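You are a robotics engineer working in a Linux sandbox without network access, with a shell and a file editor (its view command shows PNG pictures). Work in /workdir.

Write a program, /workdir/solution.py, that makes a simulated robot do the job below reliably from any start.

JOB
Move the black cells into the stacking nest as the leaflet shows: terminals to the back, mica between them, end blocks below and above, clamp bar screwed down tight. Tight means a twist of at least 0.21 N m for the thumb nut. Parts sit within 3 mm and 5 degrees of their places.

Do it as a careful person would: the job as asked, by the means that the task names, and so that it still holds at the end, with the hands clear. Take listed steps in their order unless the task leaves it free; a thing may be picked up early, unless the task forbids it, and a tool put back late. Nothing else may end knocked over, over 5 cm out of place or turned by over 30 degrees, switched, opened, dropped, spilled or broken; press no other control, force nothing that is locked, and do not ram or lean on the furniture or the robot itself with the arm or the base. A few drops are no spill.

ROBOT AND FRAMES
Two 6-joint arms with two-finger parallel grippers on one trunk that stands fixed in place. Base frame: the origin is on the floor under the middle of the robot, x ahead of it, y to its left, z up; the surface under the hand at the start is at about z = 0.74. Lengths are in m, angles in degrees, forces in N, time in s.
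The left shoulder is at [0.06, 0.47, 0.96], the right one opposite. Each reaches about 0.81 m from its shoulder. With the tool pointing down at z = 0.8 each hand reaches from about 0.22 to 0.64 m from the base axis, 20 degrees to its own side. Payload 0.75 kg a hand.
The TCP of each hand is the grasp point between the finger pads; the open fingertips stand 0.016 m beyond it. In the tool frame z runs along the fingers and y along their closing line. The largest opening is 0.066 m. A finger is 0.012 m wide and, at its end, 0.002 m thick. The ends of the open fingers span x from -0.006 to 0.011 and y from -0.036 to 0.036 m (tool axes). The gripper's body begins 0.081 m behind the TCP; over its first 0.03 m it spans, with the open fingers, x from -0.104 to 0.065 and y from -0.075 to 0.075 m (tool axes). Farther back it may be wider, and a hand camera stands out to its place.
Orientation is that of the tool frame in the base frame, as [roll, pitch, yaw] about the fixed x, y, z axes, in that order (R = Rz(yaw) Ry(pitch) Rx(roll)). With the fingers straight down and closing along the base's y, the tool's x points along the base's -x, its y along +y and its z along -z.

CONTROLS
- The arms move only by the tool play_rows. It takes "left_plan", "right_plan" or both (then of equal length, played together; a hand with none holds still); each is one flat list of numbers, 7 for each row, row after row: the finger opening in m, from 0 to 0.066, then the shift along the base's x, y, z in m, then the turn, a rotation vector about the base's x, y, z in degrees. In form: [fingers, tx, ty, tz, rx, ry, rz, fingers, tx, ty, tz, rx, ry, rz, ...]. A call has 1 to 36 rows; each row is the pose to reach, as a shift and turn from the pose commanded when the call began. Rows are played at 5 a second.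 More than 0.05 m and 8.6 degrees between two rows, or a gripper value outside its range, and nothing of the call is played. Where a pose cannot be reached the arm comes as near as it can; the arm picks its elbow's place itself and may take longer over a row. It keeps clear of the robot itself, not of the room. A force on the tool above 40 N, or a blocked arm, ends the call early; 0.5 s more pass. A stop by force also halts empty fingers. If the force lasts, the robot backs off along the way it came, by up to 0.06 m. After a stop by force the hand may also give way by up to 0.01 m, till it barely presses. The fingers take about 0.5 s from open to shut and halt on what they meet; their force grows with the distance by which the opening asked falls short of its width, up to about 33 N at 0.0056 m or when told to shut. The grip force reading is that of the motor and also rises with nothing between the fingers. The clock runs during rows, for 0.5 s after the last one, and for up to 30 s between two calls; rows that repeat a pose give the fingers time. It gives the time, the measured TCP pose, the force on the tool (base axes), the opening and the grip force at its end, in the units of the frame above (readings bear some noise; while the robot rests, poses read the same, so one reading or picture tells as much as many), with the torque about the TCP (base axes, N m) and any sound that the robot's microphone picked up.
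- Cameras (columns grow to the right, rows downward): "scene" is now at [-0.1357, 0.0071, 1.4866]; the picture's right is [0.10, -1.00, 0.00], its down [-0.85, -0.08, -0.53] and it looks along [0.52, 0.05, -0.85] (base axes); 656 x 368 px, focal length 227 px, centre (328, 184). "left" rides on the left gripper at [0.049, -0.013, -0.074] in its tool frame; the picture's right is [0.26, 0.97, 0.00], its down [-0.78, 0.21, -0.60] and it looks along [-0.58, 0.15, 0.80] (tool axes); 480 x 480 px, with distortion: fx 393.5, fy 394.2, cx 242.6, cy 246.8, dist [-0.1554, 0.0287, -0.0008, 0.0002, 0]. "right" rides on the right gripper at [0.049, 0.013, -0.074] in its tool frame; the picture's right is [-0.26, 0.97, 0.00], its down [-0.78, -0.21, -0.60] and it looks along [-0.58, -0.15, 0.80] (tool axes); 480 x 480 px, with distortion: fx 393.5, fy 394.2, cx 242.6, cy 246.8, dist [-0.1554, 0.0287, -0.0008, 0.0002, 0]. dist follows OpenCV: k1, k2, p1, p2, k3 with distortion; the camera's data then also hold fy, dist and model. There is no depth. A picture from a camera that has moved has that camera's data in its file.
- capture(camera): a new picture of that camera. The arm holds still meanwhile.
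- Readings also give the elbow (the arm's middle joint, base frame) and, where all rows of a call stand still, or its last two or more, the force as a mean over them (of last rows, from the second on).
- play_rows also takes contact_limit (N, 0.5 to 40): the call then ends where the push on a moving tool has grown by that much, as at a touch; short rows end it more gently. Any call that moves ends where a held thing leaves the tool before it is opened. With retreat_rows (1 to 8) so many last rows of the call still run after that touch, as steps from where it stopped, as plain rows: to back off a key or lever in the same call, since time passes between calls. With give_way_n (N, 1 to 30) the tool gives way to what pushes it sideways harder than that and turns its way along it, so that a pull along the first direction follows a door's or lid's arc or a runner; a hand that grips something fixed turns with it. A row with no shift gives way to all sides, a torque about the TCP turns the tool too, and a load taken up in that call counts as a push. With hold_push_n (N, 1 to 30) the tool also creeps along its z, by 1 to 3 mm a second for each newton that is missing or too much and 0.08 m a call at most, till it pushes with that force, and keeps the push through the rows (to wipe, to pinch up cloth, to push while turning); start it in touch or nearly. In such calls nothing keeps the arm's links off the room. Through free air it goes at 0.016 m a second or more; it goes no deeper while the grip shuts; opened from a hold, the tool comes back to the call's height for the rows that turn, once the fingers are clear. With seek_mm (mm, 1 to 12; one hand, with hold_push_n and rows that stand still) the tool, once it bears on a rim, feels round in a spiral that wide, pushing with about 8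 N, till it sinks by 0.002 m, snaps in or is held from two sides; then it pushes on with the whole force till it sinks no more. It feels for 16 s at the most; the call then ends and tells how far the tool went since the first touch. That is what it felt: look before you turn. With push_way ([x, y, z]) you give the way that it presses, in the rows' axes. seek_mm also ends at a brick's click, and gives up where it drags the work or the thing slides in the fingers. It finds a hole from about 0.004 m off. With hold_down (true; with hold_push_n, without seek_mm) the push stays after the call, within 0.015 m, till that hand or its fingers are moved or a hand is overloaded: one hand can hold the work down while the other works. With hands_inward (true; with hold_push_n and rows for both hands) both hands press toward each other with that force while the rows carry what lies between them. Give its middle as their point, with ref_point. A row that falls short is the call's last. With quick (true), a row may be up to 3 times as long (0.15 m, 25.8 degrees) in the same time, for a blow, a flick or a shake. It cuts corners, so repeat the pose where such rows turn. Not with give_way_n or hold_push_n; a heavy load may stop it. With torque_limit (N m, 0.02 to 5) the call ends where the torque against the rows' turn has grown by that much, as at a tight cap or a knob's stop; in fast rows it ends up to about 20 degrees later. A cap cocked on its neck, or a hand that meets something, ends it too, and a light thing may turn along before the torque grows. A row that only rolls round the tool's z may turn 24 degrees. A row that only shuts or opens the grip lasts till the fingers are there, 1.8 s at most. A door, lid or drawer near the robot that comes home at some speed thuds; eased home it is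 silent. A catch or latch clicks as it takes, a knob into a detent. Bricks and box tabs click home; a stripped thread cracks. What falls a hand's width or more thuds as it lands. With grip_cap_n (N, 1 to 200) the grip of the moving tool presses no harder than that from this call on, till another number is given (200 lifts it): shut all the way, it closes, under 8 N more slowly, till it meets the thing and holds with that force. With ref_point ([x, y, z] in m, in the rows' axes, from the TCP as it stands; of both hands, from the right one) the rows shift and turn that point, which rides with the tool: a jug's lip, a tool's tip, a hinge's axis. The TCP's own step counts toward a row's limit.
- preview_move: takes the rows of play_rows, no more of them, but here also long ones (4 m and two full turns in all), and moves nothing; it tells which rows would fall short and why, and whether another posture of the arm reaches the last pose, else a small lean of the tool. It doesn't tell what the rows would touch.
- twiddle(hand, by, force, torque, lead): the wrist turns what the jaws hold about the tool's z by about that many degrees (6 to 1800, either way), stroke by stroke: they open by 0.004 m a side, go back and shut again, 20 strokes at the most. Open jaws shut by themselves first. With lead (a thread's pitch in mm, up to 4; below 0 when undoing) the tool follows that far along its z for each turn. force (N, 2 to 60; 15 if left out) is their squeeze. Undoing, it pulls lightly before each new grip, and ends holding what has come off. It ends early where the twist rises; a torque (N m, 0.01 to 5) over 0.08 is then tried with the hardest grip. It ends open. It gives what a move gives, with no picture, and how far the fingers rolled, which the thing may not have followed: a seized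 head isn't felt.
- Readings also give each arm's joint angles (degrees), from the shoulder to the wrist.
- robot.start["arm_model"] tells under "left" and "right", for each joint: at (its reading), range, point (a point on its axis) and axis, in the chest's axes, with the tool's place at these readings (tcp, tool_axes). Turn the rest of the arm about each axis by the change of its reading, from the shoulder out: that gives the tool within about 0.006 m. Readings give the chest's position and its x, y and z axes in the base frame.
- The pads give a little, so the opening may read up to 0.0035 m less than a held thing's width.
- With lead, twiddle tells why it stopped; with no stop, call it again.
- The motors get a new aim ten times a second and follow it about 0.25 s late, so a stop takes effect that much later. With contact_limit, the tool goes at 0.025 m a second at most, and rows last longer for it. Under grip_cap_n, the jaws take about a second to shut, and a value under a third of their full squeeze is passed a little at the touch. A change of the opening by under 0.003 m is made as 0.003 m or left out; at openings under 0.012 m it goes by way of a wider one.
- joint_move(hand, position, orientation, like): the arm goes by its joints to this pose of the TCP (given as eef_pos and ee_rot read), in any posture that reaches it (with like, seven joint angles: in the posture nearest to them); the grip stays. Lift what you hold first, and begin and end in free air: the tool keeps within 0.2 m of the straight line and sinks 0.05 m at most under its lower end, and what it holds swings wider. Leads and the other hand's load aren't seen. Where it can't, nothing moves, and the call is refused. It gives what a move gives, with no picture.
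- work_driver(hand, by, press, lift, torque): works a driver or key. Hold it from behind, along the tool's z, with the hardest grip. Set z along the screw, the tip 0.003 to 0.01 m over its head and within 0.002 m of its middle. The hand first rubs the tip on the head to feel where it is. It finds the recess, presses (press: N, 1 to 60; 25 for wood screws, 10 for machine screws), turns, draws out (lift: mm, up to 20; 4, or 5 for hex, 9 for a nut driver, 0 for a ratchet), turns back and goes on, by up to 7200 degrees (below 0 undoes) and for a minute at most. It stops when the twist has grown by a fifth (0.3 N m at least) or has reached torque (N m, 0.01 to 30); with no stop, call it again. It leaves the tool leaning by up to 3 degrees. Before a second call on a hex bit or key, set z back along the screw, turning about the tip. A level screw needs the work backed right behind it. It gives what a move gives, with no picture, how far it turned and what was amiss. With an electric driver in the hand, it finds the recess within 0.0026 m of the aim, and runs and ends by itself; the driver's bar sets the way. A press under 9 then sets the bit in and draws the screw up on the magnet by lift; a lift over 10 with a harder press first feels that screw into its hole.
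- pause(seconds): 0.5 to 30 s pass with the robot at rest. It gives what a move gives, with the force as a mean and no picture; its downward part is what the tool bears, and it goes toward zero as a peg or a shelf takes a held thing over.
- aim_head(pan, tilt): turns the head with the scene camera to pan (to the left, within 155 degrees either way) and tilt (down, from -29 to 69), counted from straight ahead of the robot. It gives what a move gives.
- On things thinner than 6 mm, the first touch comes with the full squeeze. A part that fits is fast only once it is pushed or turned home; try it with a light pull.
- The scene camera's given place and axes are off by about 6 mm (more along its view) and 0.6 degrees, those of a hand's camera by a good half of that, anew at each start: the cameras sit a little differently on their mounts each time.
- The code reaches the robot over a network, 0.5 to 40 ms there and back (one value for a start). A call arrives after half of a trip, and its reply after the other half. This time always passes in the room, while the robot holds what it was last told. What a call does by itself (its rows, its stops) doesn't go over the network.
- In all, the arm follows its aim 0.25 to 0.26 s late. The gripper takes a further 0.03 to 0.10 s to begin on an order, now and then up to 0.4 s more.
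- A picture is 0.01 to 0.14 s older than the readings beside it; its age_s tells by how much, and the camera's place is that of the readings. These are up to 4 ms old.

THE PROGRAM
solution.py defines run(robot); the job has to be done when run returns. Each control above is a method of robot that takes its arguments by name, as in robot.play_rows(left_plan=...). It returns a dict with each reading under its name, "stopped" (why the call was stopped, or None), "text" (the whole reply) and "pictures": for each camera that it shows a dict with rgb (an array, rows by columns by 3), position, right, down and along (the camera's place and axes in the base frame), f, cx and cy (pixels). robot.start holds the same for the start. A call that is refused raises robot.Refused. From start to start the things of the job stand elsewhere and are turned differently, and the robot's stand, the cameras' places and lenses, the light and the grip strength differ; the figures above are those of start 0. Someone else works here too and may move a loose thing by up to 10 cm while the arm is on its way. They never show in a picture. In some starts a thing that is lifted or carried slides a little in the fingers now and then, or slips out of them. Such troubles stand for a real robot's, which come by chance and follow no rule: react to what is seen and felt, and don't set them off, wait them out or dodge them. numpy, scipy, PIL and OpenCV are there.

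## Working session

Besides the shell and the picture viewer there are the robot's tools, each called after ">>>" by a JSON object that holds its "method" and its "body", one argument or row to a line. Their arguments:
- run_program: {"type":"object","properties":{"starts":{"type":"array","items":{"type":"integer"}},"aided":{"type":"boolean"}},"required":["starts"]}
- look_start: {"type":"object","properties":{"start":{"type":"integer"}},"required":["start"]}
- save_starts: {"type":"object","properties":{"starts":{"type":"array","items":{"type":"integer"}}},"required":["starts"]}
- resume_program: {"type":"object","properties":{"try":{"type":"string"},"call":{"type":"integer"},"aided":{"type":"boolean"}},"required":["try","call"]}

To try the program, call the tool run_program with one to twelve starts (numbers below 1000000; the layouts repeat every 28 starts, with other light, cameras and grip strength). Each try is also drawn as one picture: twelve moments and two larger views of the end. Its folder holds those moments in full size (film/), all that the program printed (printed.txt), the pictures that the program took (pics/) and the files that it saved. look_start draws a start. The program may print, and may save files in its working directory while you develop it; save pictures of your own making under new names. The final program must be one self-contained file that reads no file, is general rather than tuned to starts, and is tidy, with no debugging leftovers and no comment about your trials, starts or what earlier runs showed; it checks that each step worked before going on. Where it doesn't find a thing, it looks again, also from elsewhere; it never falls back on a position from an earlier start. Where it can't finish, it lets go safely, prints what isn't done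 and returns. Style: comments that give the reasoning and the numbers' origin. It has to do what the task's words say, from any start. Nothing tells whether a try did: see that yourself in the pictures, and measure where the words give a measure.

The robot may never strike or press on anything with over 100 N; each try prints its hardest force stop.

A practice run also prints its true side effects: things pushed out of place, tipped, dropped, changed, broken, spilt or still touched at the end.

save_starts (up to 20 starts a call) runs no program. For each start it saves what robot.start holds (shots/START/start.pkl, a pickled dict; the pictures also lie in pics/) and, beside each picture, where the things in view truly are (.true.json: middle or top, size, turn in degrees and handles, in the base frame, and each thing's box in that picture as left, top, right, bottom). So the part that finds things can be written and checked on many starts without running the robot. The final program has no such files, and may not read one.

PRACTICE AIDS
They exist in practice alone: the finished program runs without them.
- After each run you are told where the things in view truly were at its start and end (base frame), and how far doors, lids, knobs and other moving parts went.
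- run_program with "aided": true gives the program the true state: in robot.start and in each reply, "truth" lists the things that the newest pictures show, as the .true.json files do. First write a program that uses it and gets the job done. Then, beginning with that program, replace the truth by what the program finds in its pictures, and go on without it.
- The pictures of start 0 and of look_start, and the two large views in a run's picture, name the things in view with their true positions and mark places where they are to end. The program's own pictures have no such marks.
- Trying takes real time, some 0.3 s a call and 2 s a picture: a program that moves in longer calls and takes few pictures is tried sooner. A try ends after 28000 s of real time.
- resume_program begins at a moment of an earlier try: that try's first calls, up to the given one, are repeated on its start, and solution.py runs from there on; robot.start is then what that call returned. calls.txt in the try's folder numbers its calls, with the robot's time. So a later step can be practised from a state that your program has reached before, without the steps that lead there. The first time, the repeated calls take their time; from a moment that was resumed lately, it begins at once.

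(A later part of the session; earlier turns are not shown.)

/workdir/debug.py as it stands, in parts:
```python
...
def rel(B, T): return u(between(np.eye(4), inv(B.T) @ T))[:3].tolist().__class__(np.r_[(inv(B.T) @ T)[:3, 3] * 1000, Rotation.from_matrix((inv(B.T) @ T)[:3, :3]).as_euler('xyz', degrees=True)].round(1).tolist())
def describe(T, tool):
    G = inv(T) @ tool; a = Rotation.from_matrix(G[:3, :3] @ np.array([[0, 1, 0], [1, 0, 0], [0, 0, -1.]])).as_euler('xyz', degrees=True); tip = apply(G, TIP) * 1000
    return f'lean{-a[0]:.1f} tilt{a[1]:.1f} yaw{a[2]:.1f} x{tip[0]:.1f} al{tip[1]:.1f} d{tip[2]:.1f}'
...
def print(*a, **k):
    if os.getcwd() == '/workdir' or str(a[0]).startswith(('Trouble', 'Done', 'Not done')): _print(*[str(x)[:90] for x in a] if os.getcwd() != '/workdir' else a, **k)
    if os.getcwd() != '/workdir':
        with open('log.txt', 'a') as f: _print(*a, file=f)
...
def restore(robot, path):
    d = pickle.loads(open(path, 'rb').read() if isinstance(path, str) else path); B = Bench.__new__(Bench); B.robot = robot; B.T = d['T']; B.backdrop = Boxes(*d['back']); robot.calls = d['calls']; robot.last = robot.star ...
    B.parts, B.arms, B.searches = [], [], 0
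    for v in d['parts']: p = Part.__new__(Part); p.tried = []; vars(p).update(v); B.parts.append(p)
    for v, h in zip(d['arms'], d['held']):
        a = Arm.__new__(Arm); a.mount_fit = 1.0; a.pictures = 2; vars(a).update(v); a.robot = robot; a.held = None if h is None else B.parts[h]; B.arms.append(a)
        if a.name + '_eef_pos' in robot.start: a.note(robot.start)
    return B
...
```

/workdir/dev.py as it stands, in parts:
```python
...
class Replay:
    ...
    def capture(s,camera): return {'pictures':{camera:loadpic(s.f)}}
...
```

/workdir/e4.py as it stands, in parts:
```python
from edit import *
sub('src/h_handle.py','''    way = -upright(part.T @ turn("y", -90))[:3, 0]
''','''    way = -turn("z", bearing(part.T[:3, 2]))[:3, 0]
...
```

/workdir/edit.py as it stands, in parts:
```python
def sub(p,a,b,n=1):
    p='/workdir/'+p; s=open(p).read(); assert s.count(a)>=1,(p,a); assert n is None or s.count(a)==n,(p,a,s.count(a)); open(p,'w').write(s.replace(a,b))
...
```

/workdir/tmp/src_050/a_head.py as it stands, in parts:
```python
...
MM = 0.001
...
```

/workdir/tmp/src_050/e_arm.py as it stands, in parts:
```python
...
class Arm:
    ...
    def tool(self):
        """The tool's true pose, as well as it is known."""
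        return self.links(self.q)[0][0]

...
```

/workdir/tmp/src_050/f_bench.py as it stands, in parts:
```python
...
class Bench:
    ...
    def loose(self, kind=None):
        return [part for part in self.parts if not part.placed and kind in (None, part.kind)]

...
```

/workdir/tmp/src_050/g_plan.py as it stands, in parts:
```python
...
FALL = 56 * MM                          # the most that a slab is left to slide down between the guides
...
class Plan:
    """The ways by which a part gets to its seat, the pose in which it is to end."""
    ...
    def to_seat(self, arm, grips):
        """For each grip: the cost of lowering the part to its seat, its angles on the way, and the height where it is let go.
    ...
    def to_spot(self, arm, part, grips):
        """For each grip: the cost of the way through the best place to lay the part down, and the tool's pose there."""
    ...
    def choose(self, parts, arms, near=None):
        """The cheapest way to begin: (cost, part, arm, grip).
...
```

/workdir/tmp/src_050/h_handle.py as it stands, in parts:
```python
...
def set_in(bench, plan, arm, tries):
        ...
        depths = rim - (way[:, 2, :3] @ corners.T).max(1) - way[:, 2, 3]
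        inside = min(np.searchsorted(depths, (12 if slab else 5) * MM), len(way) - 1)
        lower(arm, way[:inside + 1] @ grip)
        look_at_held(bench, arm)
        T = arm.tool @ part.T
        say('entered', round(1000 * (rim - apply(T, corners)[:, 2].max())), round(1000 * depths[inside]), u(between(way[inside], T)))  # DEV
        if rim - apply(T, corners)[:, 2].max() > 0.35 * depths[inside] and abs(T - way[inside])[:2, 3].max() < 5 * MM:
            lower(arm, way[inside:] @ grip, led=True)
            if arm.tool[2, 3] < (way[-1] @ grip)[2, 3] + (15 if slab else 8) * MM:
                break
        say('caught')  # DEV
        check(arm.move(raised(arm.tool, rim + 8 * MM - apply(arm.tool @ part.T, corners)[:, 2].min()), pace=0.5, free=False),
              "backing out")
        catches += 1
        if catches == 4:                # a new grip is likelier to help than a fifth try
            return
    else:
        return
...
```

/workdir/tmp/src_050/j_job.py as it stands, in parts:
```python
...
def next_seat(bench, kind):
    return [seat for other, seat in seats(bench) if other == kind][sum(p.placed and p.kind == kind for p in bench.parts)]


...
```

```bash
cd /workdir && cat src/g_plan.py
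```

```text
# ---------------------------------------------------------------------------
# Planning: which arm takes which part how, and whether it has to lay it down on
# the way, for the other arm or for a better grip. Each choice has a cost; one
# more lift costs LIFT, and what can't be done costs infinitely much.
# ---------------------------------------------------------------------------
LIFT = 1.2
HOVER = 30 * MM                         # the hand comes straight down from this far above
PRESS = 4 * MM                          # a finger aimed this far into a part presses on it with some 10 N
TURNS = {"cell": [0], "mica": [0, 180], "block": [0, 180], "bar": [0, 180], "nut": range(0, 360, 15)}
LEANS = range(-57, 58, 3)
FALL = 56 * MM                          # the most that a slab is left to slide down between the guides
# A slab's greatest tilt about its long axis, at the guides' rim and low down. A thick slab gets
# wider as it tilts: a block then catches on the rim, and a cell wedges from 9 degrees on.
MOST_TILT = {"cell": (4, 6), "block": (4, 10), "mica": (14, 14)}
DEPTH = {"cell": -4 * MM, "block": -4 * MM, "mica": -4 * MM, "bar": -2 * MM, "nut": 0.0}   # of the finger ends


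def jaws_for(kind):
    """The opening that passes a part's sides; a cell's terminals stand out by 4 mm."""
    return min(0.066, SIZE[kind][0] + 16 * MM)


def make_grips(kind, yaws, leans, alongs, tilts=(0,), skews=(0,), rises=(0,)):
    """Poses of the tool in a part's frame, and their costs.

    A lean about the closing line keeps the pads flat on the part's sides; tilt and skew don't."""
    yaw, lean, along, tilt, skew, rise = np.array(list(itertools.product(yaws, leans, alongs, tilts, skews, rises)), float).T
    down = np.array([[0, 1, 0], [1, 0, 0], [0, 0, -1.0]])
    R = turns("z", skew) @ turns("y", tilt) @ turns("z", yaw) @ turns("x", -lean) @ down
    depth = DEPTH[kind] + rise * MM - SIZE[kind][0] / 2 * np.tan(np.radians(abs(tilt)))
    weight = 0.1 if kind == "mica" else 0.6             # a heavy part held off its middle may swing down
    cost = weight * (along / 50) ** 2 + 0.3 * (lean / 45) ** 2 + 0.3 * abs(tilt) + 0.15 * abs(skew) * (kind != "nut")
    across = 2 * MM * (abs(along) > 15) * (kind == "cell")     # over a terminal a cell's middle is that much farther back
    if kind != "nut":                   # fingers that both lean and are skewed are to be centred where they pass its top
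        fingers = (turns("z", skew + yaw) @ turns("x", -lean) @ down)[:, :, 2]
        across = across - min(8 * MM, SIZE[kind][2]) * fingers[:, 0] / fingers[:, 2]
    return poses(np.c_[across, along * MM, depth] - R @ TIP, R), cost


def squared(grips):
    """The grips that come out of these when the pads have turned the part square to them."""
    R = grips[:, :3, :3]
    axis = np.cross(R[:, :, 1], np.c_[np.sign(R[:, 0, 1]), np.zeros((len(R), 2))])
    R = Rotation.from_rotvec(axis / np.sinc(np.arcsin(np.linalg.norm(axis, axis=1)) / np.pi)[:, None]).as_matrix() @ R
    return poses(grips[:, :3, 3] + (grips[:, :3, :3] - R) @ TIP, R)


def grips_for(kind, awkward=False):
    if kind == "nut":
        if awkward:
            return make_grips(kind, (0, 180), LEANS, [0], (-8, -4, 0, 4, 8), range(0, 180, 4), (0, 3.5))
        return make_grips(kind, (0, 180), LEANS, [0], [0], range(0, 180, 6))
    if awkward:                         # at a skew of more than 20 degrees the leaning fingers no longer pass a slab's sides
        return make_grips(kind, (0, 180), range(-60, 61, 5), range(-60, 61, 15), range(-20, 21, 5), np.linspace(-20, 20, 7))
    return make_grips(kind, (0, 180), LEANS, range(-60, 61, 6))


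def tip_corners(opening):
    return np.array([(x * MM, s * opening / 2, TIP[2], 1) for s in (-1, 1) for x in (-1, 4, 9)]).T


def strain(bench, arm, T, obstacles, opening):
    """The cost of tool poses: it rises as the elbow gets straight or the room gets tight."""
    q = arm.angles(T)
    cost = np.full(len(q), np.inf)
    left = 0.5 if arm.held else 1.0     # a grip never comes out quite as planned, so it may use up half of the margins
    some = np.flatnonzero(((q > LOWEST + left * SPARE) & (q < HIGHEST - left * SPARE)).all(1))
    for chunk in np.array_split(some, len(some) // 1000 + 1):
        if len(chunk):
            room = bench.room(arm, q[chunk], obstacles, opening, far=10 * MM)
            short = np.maximum([(10 * MM - room) / (7 * MM), (32 - q[chunk, 2]) / 15, (q[chunk, 1] - 73) / 8], 0)
            cost[chunk] = np.where(room > left * 2.5 * MM, (short ** 2).sum(0), np.inf)
    return cost


def reach_for(bench, arm, part, T, grips):
    """The costs of holding a part that lies at T by these grips, and the tool's poses.

    Where the finger ends would meet what is under them, the tool stays that much higher."""
    tools, cost = T @ grips, np.full(len(grips), np.inf)
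    some = np.flatnonzero(arm.angles(tools)[:, 2] > LOWEST[2])
    if not len(some):
        return cost, tools
    obstacles, opening = bench.obstacles(part), jaws_for(part.kind)
    ends = (tools[some] @ np.c_[tip_corners(opening + 3 * MM), tip_corners(part.size[0])])[:, :3].transpose(0, 2, 1)
    lift = np.maximum((obstacles.widened(3 * MM).top(ends) - ends[..., 2]).max(1), 0)
    tools[some, 2, 3] += lift
    # How far the higher finger reaches down the part's side.
    heights = (inv(T) @ tools[some] @ tip_corners(part.size[0]))[:, 2].reshape(-1, 2, 3)
    bite = part.size[2] / 2 - (0.75 * heights.min(2) + 0.25 * heights.max(2)).max(1)
    firm = (bite > 1.5 * MM) | (part is arm.held)
    some, bite = some[firm], bite[firm]
    enough = min(8 * MM, part.size[2] + 2 * MM)
    cost[some] = 3 * np.maximum(1 - bite / enough, 0) ** 2 + np.maximum(
        *(strain(bench, arm, raised(tools[some], h), obstacles, opening) for h in (0, HOVER)))
    return cost, tools


def pokes(bench, arm, point, obstacles, asides=(0,), rolls=(0, 180)):
    """The costs of pressing on a point with the shut fingers, and the tool's poses. It leans about toward the shoulder."""
    aside, lean, roll = np.array(list(itertools.product(asides, range(0, 56, 5), rolls))).T
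    R = turns("z", bearing(point - arm.shoulder) + aside) @ turns("y", 180 - lean) @ turns("z", roll)
    tools = poses(point - R @ TIP, R)
    return np.maximum(*(strain(bench, arm, raised(tools, h), obstacles, 0.0) for h in (-PRESS, HOVER))), tools


class Plan:
    """The ways by which a part gets to its seat, the pose in which it is to end."""

    def __init__(self, bench, kind, seat):
        self.bench, self.kind, self.seat = bench, kind, seat
        self.grips, self.effort = grips_for(kind)
        self.direct, self.spot_costs = {}, {}
        for arm in bench.arms:
            # A grip comes out some millimetres and degrees off, so its neighbours' costs count too.
            cost = self.to_seat(arm, self.grips)[0]
            worst = maximum_filter(cost.reshape(2, len(LEANS), -1), (1, 3, 3)).ravel()
            self.direct[arm] = 0.5 * cost + 0.5 * np.minimum(worst, cost + 2 * LIFT)

    def to_seat(self, arm, grips):
        """For each grip: the cost of lowering the part to its seat, its angles on the way, and the height where it is let go.

        Where the arm doesn't reach all the way down, a slab goes between the guides at a slant, which leans the hand
        toward its shoulder: tilted, or sloping along its length. It slides down the last bit."""
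        best, angles, falls = np.full(len(grips), np.inf), np.zeros((len(grips), 5)), np.zeros(len(grips))
        slopes, shares = ((0, 8, 16), (0, 0.5, 1)) if len(grips) > 1 else (range(-8, 17, 4), (0, 0.25, 0.5, 0.75, 1))
        slants = [(-share * MOST_TILT[self.kind][0], -arm.side * high, -share * MOST_TILT[self.kind][1], -arm.side * low)
                  for share in shares for low, high in itertools.combinations_with_replacement(slopes, 2) if self.kind in STACK]
        for group in ([(0, 0, 0, 0)], slants):
            ways = np.array([(*slant, yaw) for slant in group for yaw in TURNS[self.kind]], float).reshape(-1, 5)
            n, way = np.divmod(np.arange(len(grips) * len(ways)), max(len(ways), 1))
            cost, fall = self.lowering(arm, grips[n], ways[way], best[n])
            for k in np.argsort(cost)[:np.isfinite(cost).sum()][::-1]:
                best[n[k]], angles[n[k]], falls[n[k]] = cost[k], ways[way[k]], fall[k]
        return best, angles, falls

    def over_seat(self, angles, height):
        """The part's poses at a height over its seat, for rows of tilt and slope at the rim, the same low down, and yaw."""
        angles = np.atleast_2d(angles)
        share = np.clip(1 + (self.seat[2, 3] + height - BENCH_Z - GUIDE_TOP) / (55 * MM), 0, 1)
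        tilt, slope = (share * angles[:, :2] + (1 - share) * angles[:, 2:4]).T
        # The lower end of a sloping slab comes in first; it keeps farther from its guides, as it is out of the camera's sight.
        return self.seat @ poses(np.outer(share * slope, (0, 0.15 * MM, 0)) + (0, 0, height),
                                 turns("x", slope) @ turns("y", tilt) @ turns("z", angles[:, 4]))

    def lowering(self, arm, grips, angles, bound):
        """The cost, where it is under the bound, and the part's last height, for rows of a grip and the part's angles."""
        size, slab = SIZE[self.kind], self.kind in STACK
        obstacles, opening = self.bench.obstacles(*self.bench.loose()), size[0] + 10 * MM
        # Where the camera looks flatter than 30 degrees, the part hides the nest from it.
        sight = (self.over_seat(angles, 1.0) @ grips @ arm.mount)[:, 2, 2]
        awkward = (np.clip((np.degrees(np.arccos(-sight)) - 60) / 14, 0, 1.4) ** 2
                   + abs(angles[:, :4]) @ (0.03, 0.02, 0.03 + 8 * size[2], 0.04) + 0.3 * angles[:, :4].any(1))
        best, worst, falls = np.full(len(grips), np.inf), np.zeros(len(grips)), np.zeros(len(grips))
        some, most = np.flatnonzero(awkward < bound), FALL * slab
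        entry = self.bench.T[2, 3] + (GUIDE_TOP if slab else STUD_TOP) + size[2] / 2 + 10 * MM - self.seat[2, 3]
        for height in np.r_[np.arange(entry, most + 5 * MM, -12 * MM), np.arange(most, -MM, -4 * MM)] + MM:
            if not len(some):
                break
            T = self.over_seat(angles[some], height)
            ends = inv(self.seat) @ T @ grips[some] @ tip_corners(size[0])
            lift, squeeze = np.zeros((2, len(some)))
            if slab:                    # corners and finger ends stay above the layer beneath, the fingers between the guides
                lowest = np.minimum(height - abs(T[:, 2, :3]) @ size / 2, ends[:, 2].min(1))
                lift, room = np.maximum(MM - size[2] / 2 - lowest, 0), GUIDE_Y - abs(ends[:, 1]).max(1)
                squeeze = np.where(room > 4 * MM, np.maximum((12 * MM - room) / (6 * MM), 0) ** 2, np.inf)
            T[:, 2, 3] += lift
            # A hand that rubs on a guide is worse than some more millimetres of sliding.
            worst[some] = np.maximum(worst[some], 2.5 * strain(self.bench, arm, T @ grips[some], obstacles, opening) + squeeze)
            fall = (height + lift - MM) / (25 * MM)
            cost = worst[some] + awkward[some] + fall + fall ** 2
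            better = (cost < np.minimum(best, bound)[some]) & (height < most + 2 * MM)
            best[some[better]], falls[some[better]] = cost[better], (height + lift)[better]
            some = some[(worst[some] + awkward[some] < np.minimum(best, bound)[some]) & (lift < MM / 10)]
        return best, falls

    def spots(self, part):
        """Free places to lay the part down, and the costs from there on."""
        if part not in self.spot_costs:
            places = [(-110, y, 0) for y in (-50, 0, 40)] + [(-185, y, 0) for y in range(-120, 301, 30)]
            if self.kind != "nut":
                places += [(x, y, 16) for x, y in POCKETS] + [(x, y, 10) for x in range(-140, 61, 40) for y in (-195, -210, -385)]
            places = [(self.bench.T @ shift(*np.array(place) * MM), None) for place in places]
            if self.kind in STACK:      # the clamp bar lies where both hands reach; it makes a stand, though a narrow one
                places += [(upright(bar.T) @ shift(0, y * MM, bar.size[2] / 2), bar) for y in (-80, -40, 0, 36)
                           for bar in self.bench.loose("bar") if bar.T[2, 2] > 0.999 and bar.T[2, 3] < BENCH_Z + 10 * MM]
            self.spot_costs[part] = []
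            for T, stand in places:
                T = raised(T, part.size[2] / 2)
                if gaps(T, part.boxes, self.bench.obstacles(part, stand, fixed=False))[0] < (22 if self.kind == "nut" else 7) * MM:
                    continue
                for yaw in (0, 180) if self.kind == "cell" else (0,):
                    costs = [np.inf]
                    for arm, direct in self.direct.items():
                        some = np.flatnonzero(np.isfinite(direct))
                        some = some[np.argsort(direct[some] + self.effort[some])[:300]]
                        if len(some):
                            there = reach_for(self.bench, arm, part, T @ turn("z", yaw), self.grips[some])[0]
                            costs.append((there + direct[some] + self.effort[some]).min())
                    if np.isfinite(min(costs)):
                        cost = LIFT + min(costs) + (stand is not None)
                        self.spot_costs[part] += [(cost, T @ turn("z", yaw + t)) for t in TURNS[self.kind]]
            self.spot_costs[part].sort(key=lambda spot: spot[0])
        return self.spot_costs[part]

    def to_spot(self, arm, part, grips):
        """For each grip: the cost of the way through the best place to lay the part down, and the tool's pose there."""
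        best, tools = np.full(len(grips), np.inf), np.tile(np.eye(4), (len(grips), 1, 1))
        for onward, T in self.spots(part):
            some = np.flatnonzero(best > onward + 0.3)
            if len(some):
                cost, there = reach_for(self.bench, arm, part, T, grips[some])
                better = cost + onward < best[some]
                best[some[better]], tools[some[better]] = cost[better] + onward, there[better]
        return best, tools

    def choose(self, parts, arms, near=None):
        """The cheapest way to begin: (cost, part, arm, grip).

        Detours and awkward grips are only looked at where nothing cheaper is left. near: the tool's pose, if it is there already."""
        best = (np.inf, None, None, None)
        for least, awkward, detour in ((0, False, False), (LIFT + 0.3, False, True), (LIFT + 1.5, True, True)):
            for part, arm in itertools.product(parts, arms):
                if best[0] < least:
                    return best
                grips, effort = grips_for(self.kind, True) if awkward else (self.grips, self.effort)
                cost, tools = reach_for(self.bench, arm, part, part.T, grips)
                cost += effort
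                for other, tried in part.tried:     # what hasn't led to the seat before is the less likely to do so now
                    cost += 1.5 * (other == arm.name) * (abs(grips - tried)[:, :3] < (0.12, 0.12, 0.12, 10 * MM)).all((1, 2))
                if near is not None:
                    cost += 2 * np.linalg.norm(tools[:, :3, :3] - near[:3, :3], axis=(1, 2))
                if detour:
                    cost[np.argsort(cost)[200:]] = np.inf
                    some = np.flatnonzero(np.isfinite(cost))
                    if len(some):
                        held = grips[some] if self.kind == "nut" else squared(grips[some])
                        cost[some] += np.minimum(self.to_spot(arm, part, held)[0], self.to_seat(arm, held)[0])
                else:
                    cost += self.direct[arm]
                if cost.min() < best[0]:
                    best = (cost.min(), part, arm, grips[cost.argmin()])
        return best

    def towing(self, parts):
        """The best way to drag one of these parts into reach: (cost, part, arm, the tool's pose on it, the tool's shift, its last pose).

        The shut fingers press on its nearer end; the other end trails behind, so that the part also turns toward the arm."""
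        best = (np.inf, None, None, None, None, None)
        oblong = self.kind != "nut"
        grips, effort = grips_for(self.kind, oblong)
        grips, effort = grips[effort < 3], effort[effort < 3]       # afterwards a slightly awkward grip has to do
        for part, arm in itertools.product(parts, self.bench.arms):
            obstacles, end = self.bench.obstacles(part), np.sign(apply(inv(part.T), arm.shoulder)[1]) * part.size[1]
            ends = [(0, 0.33 * end * oblong, part.size[2] / 2), (0, -0.5 * end, 0)]
            ease, tools = pokes(self.bench, arm, apply(part.T, ends[0]), obstacles)
            for way in range(0, 360, 15) if np.isfinite(ease).any() else ():
                T, step = part.T, turn("z", way)[:3, 0] * 10 * MM
                for n in range(1, 13):
                    head, tail = apply(T, ends)
                    T = pose(step) @ about(head, turn("z", bearing(head + step - tail) - bearing(head - tail))) @ T
                    if gaps(raised(T, 3 * MM), part.boxes.widened(min(n, 5) * MM), obstacles)[0] < 0:
                        break
                    if n % 3 == 0:
                        cost = (np.maximum(ease, strain(self.bench, arm, pose(n * step) @ tools, obstacles, 0.0)) + 0.05 * n
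                                + (reach_for(self.bench, arm, part, T, grips)[0] + effort).min())
                        if cost.min() < best[0]:
                            best = (cost.min(), part, arm, tools[cost.argmin()], n * step, T)
        return best
```

```bash
cd /workdir && grep "take \|to seat\|lay \|Trouble" runs/052_start225/log.txt | cut -c1-120 | uniq | sed -n 18,50p; cat > solution.py <<'EOF'
import numpy as np
def run(robot):
    keys = ('right_eef_pos', 'right_ee_rot', 'right_contact_force', 'right_torque', 'right_opening', 'right_joint angles')
    print([robot.start[k] for k in keys])
    robot.capture(camera='right'); robot.capture(camera='scene')
    r = robot.play_rows(right_plan=[robot.start['right_opening'] + 0.01, 0, 0, 0, 0, 0, 0] * 3)
    print([r[k] for k in keys], r['text'][-200:])
    robot.capture(camera='right')
    r = robot.play_rows(right_plan=sum(([robot.start['right_opening'] + 0.01, 0, 0, 0.008 * k, 0, 0, 0] for k in range(1, 8)), []))
    print([r[k] for k in keys], r['stopped'])
    robot.capture(camera='right')
EOF
```

```text
    lay block [-140.0, -195.0, 16.0, -0.0, 0.0, 0.0] [11.4]
Trouble: the block didn't get to its seat
    take block right lean3.0 tilt0.0 yaw0.0 x0.0 al0.0 d-4.0 off [ 0.8  2.9 31.2  1.4  1.4  0. ]
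    take block right lean3.0 tilt0.0 yaw0.0 x-0.0 al-0.0 d-4.0 off [ 1.8  0.5 19.   0.1  0.3  0. ]
    take block right lean3.0 tilt0.0 yaw0.0 x-0.0 al0.0 d-4.0 off [ 1.8  0.8 20.1  0.   0.4  0.2]
    take block right lean3.0 tilt0.0 yaw0.0 x-0.0 al0.0 d-4.0 off [ 0.4  0.8 19.   0.2  0.1  0.3]
    to seat inf [0. 0. 0. 0. 0.] fall 0
    lay block [-140.0, -195.0, 16.0, 0.0, 0.0, 0.0] [11.4]
    take block right lean-0.0 tilt0.0 yaw180.0 x0.0 al-0.0 d-4.0 off [ 0.7  4.  28.8  0.7  0.1  0.1]
    take block right lean-0.0 tilt0.0 yaw180.0 x-0.0 al0.0 d-4.0 off [ 1.2  0.1 20.1  0.5  0.1  0.4]
    to seat inf [0. 0. 0. 0. 0.] fall 0
    lay block [-140.0, -195.0, 16.0, -0.0, 0.0, 0.0] [11.4]
    take block right lean-5.0 tilt0.0 yaw0.0 x0.0 al0.0 d-4.0 off [ 0.1  0.  30.2  0.7  0.5  0.1]
    take block right lean-5.0 tilt0.0 yaw0.0 x-0.0 al-0.0 d-4.0 off [ 0.2  0.8 18.4  0.2  0.2  0.1]
    to seat inf [0. 0. 0. 0. 0.] fall 0
    lay block [-140.0, -195.0, 16.0, 0.0, 0.0, -0.0] [11.5]
    take block right lean-9.0 tilt0.0 yaw180.0 x0.0 al0.0 d-4.0 off [ 1.2  1.1 29.2  0.4  0.4  0.2]
    take block right lean-9.0 tilt0.0 yaw180.0 x0.0 al-0.0 d-4.0 off [ 0.5  0.  20.   0.1  0.1  0.1]
    to seat inf [0. 0. 0. 0. 0.] fall 0
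    lay block [-140.0, -195.0, 16.0, 0.0, 0.0, 0.0] [11.4]
Trouble: the block didn't get to its seat
```

>>> {"method": "resume_program", "body": {
  "try": "051_start225",
  "call": 75
}}

```text
start 225: the program ran to its end; ended at 171 s after 6 calls; force stops 0; side effects: none; picture: runs/053_start225/film.png
truly, at the start (base frame, m): end block middle [0.377, -0.215, 0.756], turned -94.0 degrees; black cell middle [0.435, 0.207, 0.763], turned -90.0 degrees; mica strip middle [0.382, -0.388, 0.751], turned -87.0 degrees; black cell middle [0.521, 0.207, 0.763], turned 90.0 degrees; mica strip middle [0.478, -0.215, 0.751], turned -92.0 degrees; black cell middle [0.615, 0.207, 0.763], turned -90.0 degrees; mica strip middle [0.465, -0.385, 0.751], turned -98.0 degrees; black cell middle [0.435, 0.38, 0.763], turned -90.0 degrees; mica strip middle [0.559, -0.217, 0.751], turned -88.0 degrees; black cell middle [0.525, 0.38, 0.763], turned -90.0 degrees; mica strip middle [0.593, -0.387, 0.751], turned -98.0 degrees; black cell middle [0.611, 0.38, 0.763], turned 90.0 degrees; end block middle [0.637, -0.216, 0.756], turned -90.0 degrees; clamp bar middle [0.423, 0.0, 0.746], turned -90.0 degrees; thumb nut middle [0.367, -0.039, 0.749], turned 15.0 degrees; thumb nut middle [0.355, 0.158, 0.749], turned 130.0 degrees
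truly, at the end (base frame, m): end block middle [0.53, 0.0, 0.768], turned 89.0 degrees; black cell middle [0.435, 0.207, 0.763], turned -90.0 degrees; mica strip middle [0.382, -0.388, 0.751], turned -87.0 degrees; black cell middle [0.521, 0.207, 0.763], turned 90.0 degrees; mica strip middle [0.478, -0.215, 0.751], turned -92.0 degrees; black cell middle [0.615, 0.207, 0.763], turned -90.0 degrees; mica strip middle [0.465, -0.385, 0.751], turned -98.0 degrees; black cell middle [0.435, 0.38, 0.763], turned -90.0 degrees; mica strip middle [0.559, -0.217, 0.751], turned -88.0 degrees; black cell middle [0.525, 0.38, 0.763], turned -90.0 degrees; black cell middle [0.611, 0.38, 0.763], turned 90.0 degrees; end block middle [0.637, -0.216, 0.756], turned -90.0 degrees; clamp bar middle [0.423, 0.0, 0.746], turned -90.0 degrees; thumb nut middle [0.367, -0.039, 0.749], turned 15.0 degrees; thumb nut middle [0.355, 0.158, 0.749], turned 130.0 degrees; stack leaflet middle [0.793, 0.043, 0.873], turned -90.0 degrees
[[0.5315, 0.0405, 0.8078], [-171.6, 33.3, -87.1], [-7.6, -10.8, -4.4], [-0.4, 0.41, 0.07], 0.0514, [41.9, 70.3, 0.0, 25.8, 23.1, 57.3, -56.5]]
[[0.5397, 0.0478, 0.8272], [-168.0, 35.9, -85.5], [1.7, 0.8, -2.6], [-0.13, 0.04, 0.05], 0.0614, [41.8, 69.1, 0.0, 25.8, 23.8, 54.7, -57.4]] 0109]
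right joints allow a turn about the tool's z of: [230.0, -110.0]
chest position: [0.0, -0.0001, 0.96]
chest axes: [[1.0, 0.0, 0.0], [0.0, 1.0, 0.0], [0.0, 0.0, 1.0]]
head pan, tilt: [-0.1, 49.9]
[[0.5423, 0.0501, 0.8714], [-167.2, 36.4, -85.1], [2.2, 0.7, -1.4], [0.08, -0.03, -0.01], 0.0614, [41.8, 69.8, 0.0, 16.4, 22.0, 61.9, -53.8]] None
```

```bash
cd /workdir && cp tmp/final_051.py solution.py; ls runs/053_start225/pics; cat runs/053_start225/printed.txt
```

```text
096_right.json
096_right.png
097_scene.json
097_scene.png
099_right.json
099_right.png
101_right.json
101_right.png
[[0.5315, 0.0405, 0.8078], [-171.6, 33.3, -87.1], [-7.6, -10.8, -4.4], [-0.4, 0.41, 0.07], 0.0514, [41.9, 70.3, 0.0, 25.8, 23.1, 57.3, -56.5]]
[[0.5397, 0.0478, 0.8272], [-168.0, 35.9, -85.5], [1.7, 0.8, -2.6], [-0.13, 0.04, 0.05], 0.0614, [41.8, 69.1, 0.0, 25.8, 23.8, 54.7, -57.4]] 0109]
right joints allow a turn about the tool's z of: [230.0, -110.0]
chest position: [0.0, -0.0001, 0.96]
chest axes: [[1.0, 0.0, 0.0], [0.0, 1.0, 0.0], [0.0, 0.0, 1.0]]
head pan, tilt: [-0.1, 49.9]
[[0.5423, 0.0501, 0.8714], [-167.2, 36.4, -85.1], [2.2, 0.7, -1.4], [0.08, -0.03, -0.01], 0.0614, [41.8, 69.8, 0.0, 16.4, 22.0, 61.9, -53.8]] None
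```

```bash
cd /workdir && cat > e8.py <<'EOF'
from edit import *
sub('src/h_handle.py','''            if arm.tool[2, 3] < (way[-1] @ grip)[2, 3] + (15 if slab else 8) * MM:
''','''            # A slab that sticks on the way down slides on when it is let go, but wedges if it is pulled back.
            if arm.tool[2, 3] < (way[-1] @ grip)[2, 3] + (max(FALL - fall, 15 * MM) if slab else 8 * MM):
''')
sub('src/g_plan.py','''                        cost[some] += np.minimum(self.to_spot(arm, part, held)[0], self.to_seat(arm, held)[0])
''','''                        # Detours too get dearer with each lift, or the part would only be laid down again and again.
                        cost[some] += np.minimum(self.to_spot(arm, part, held)[0] + len(part.tried), self.to_seat(arm, held)[0])
''')
EOF
python3 e8.py && cat > t40.py <<'EOF'
exec(open('dev.py').read())
import warnings; warnings.simplefilter('ignore')
B=restore(Replay(None),'runs/052_start225/ck119.pkl')
plan=Plan(B,'block',next_seat(B,'block'))
near=min(B.loose('block'),key=lambda p:p.T[0,3]); full=list(near.tried)
for k in range(0,len(full)+1):
    near.tried=full[:k]
    c,p,a,g=plan.choose(B.loose('block'),B.arms); print(k,round(c,1),rel(B,p.T)[:3],a.name,describe(np.eye(4),g),plan.to_seat(a,g[None])[0])
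for k in range(8):
    p.tried.append((a.name,g))
    c,p,a,g=plan.choose(B.loose('block'),B.arms); print(len(p.tried),round(c,1),rel(B,p.T)[:3],a.name,describe(np.eye(4),g),plan.to_seat(a,g[None])[0])
EOF
timeout 500 python3 t40.py
```

```text
0 10.2 [-140.3, -195.5, 17.2] right lean30.0 tilt0.0 yaw0.0 x0.0 al-48.0 d-4.0 [8.3]
1 10.4 [-140.3, -195.5, 17.2] right lean30.0 tilt0.0 yaw180.0 x0.0 al48.0 d-4.0 [8.3]
2 11.0 [-140.3, -195.5, 17.2] right lean39.0 tilt0.0 yaw0.0 x0.0 al-54.0 d-4.0 [8.8]
3 11.0 [-140.3, -195.5, 17.2] right lean39.0 tilt0.0 yaw0.0 x0.0 al-54.0 d-4.0 [8.8]
4 11.7 [-140.3, -195.5, 17.2] right lean30.0 tilt0.0 yaw0.0 x0.0 al-48.0 d-4.0 [8.3]
5 11.9 [-140.3, -195.5, 17.2] right lean30.0 tilt0.0 yaw180.0 x0.0 al48.0 d-4.0 [8.3]
6 12.5 [-140.3, -195.5, 17.2] right lean39.0 tilt0.0 yaw0.0 x0.0 al-54.0 d-4.0 [8.8]
7 12.5 [-140.3, -195.5, 17.2] right lean39.0 tilt0.0 yaw180.0 x0.0 al54.0 d-4.0 [8.8]
8 13.0 [-140.3, -195.5, 17.2] right lean15.0 tilt0.0 yaw180.0 x0.0 al-24.0 d-4.0 [11.3]
9 13.0 [-140.3, -195.5, 17.2] right lean15.0 tilt0.0 yaw0.0 x0.0 al24.0 d-4.0 [11.3]
10 13.2 [-140.3, -195.5, 17.2] right lean30.0 tilt0.0 yaw0.0 x0.0 al-48.0 d-4.0 [8.3]
11 13.4 [-140.3, -195.5, 17.2] right lean30.0 tilt0.0 yaw180.0 x0.0 al48.0 d-4.0 [8.3]
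12 14.0 [-140.3, -195.5, 17.2] right lean39.0 tilt0.0 yaw0.0 x0.0 al-54.0 d-4.0 [8.8]
```

```bash
cd /workdir && rm -rf tmp/src_054 && cp -r src tmp/src_054 && cat src/[a-z]_*.py | grep -v '# DEV' > solution.py && cp solution.py tmp/final_054.py && diff tmp/final_051.py solution.py; python3 -c "import solution; print('ok')"
```

```text
1536c1536,1537
<                         cost[some] += np.minimum(self.to_spot(arm, part, held)[0], self.to_seat(arm, held)[0])
---
>                         # Detours too get dearer with each lift, or the part would only be laid down again and again.
>                         cost[some] += np.minimum(self.to_spot(arm, part, held)[0] + len(part.tried), self.to_seat(arm, held)[0])
1804c1805,1806
<             if arm.tool[2, 3] < (way[-1] @ grip)[2, 3] + (15 if slab else 8) * MM:
---
>             # A slab that sticks on the way down slides on when it is let go, but wedges if it is pulled back.
>             if arm.tool[2, 3] < (way[-1] @ grip)[2, 3] + (max(FALL - fall, 15 * MM) if slab else 8 * MM):
ok
```

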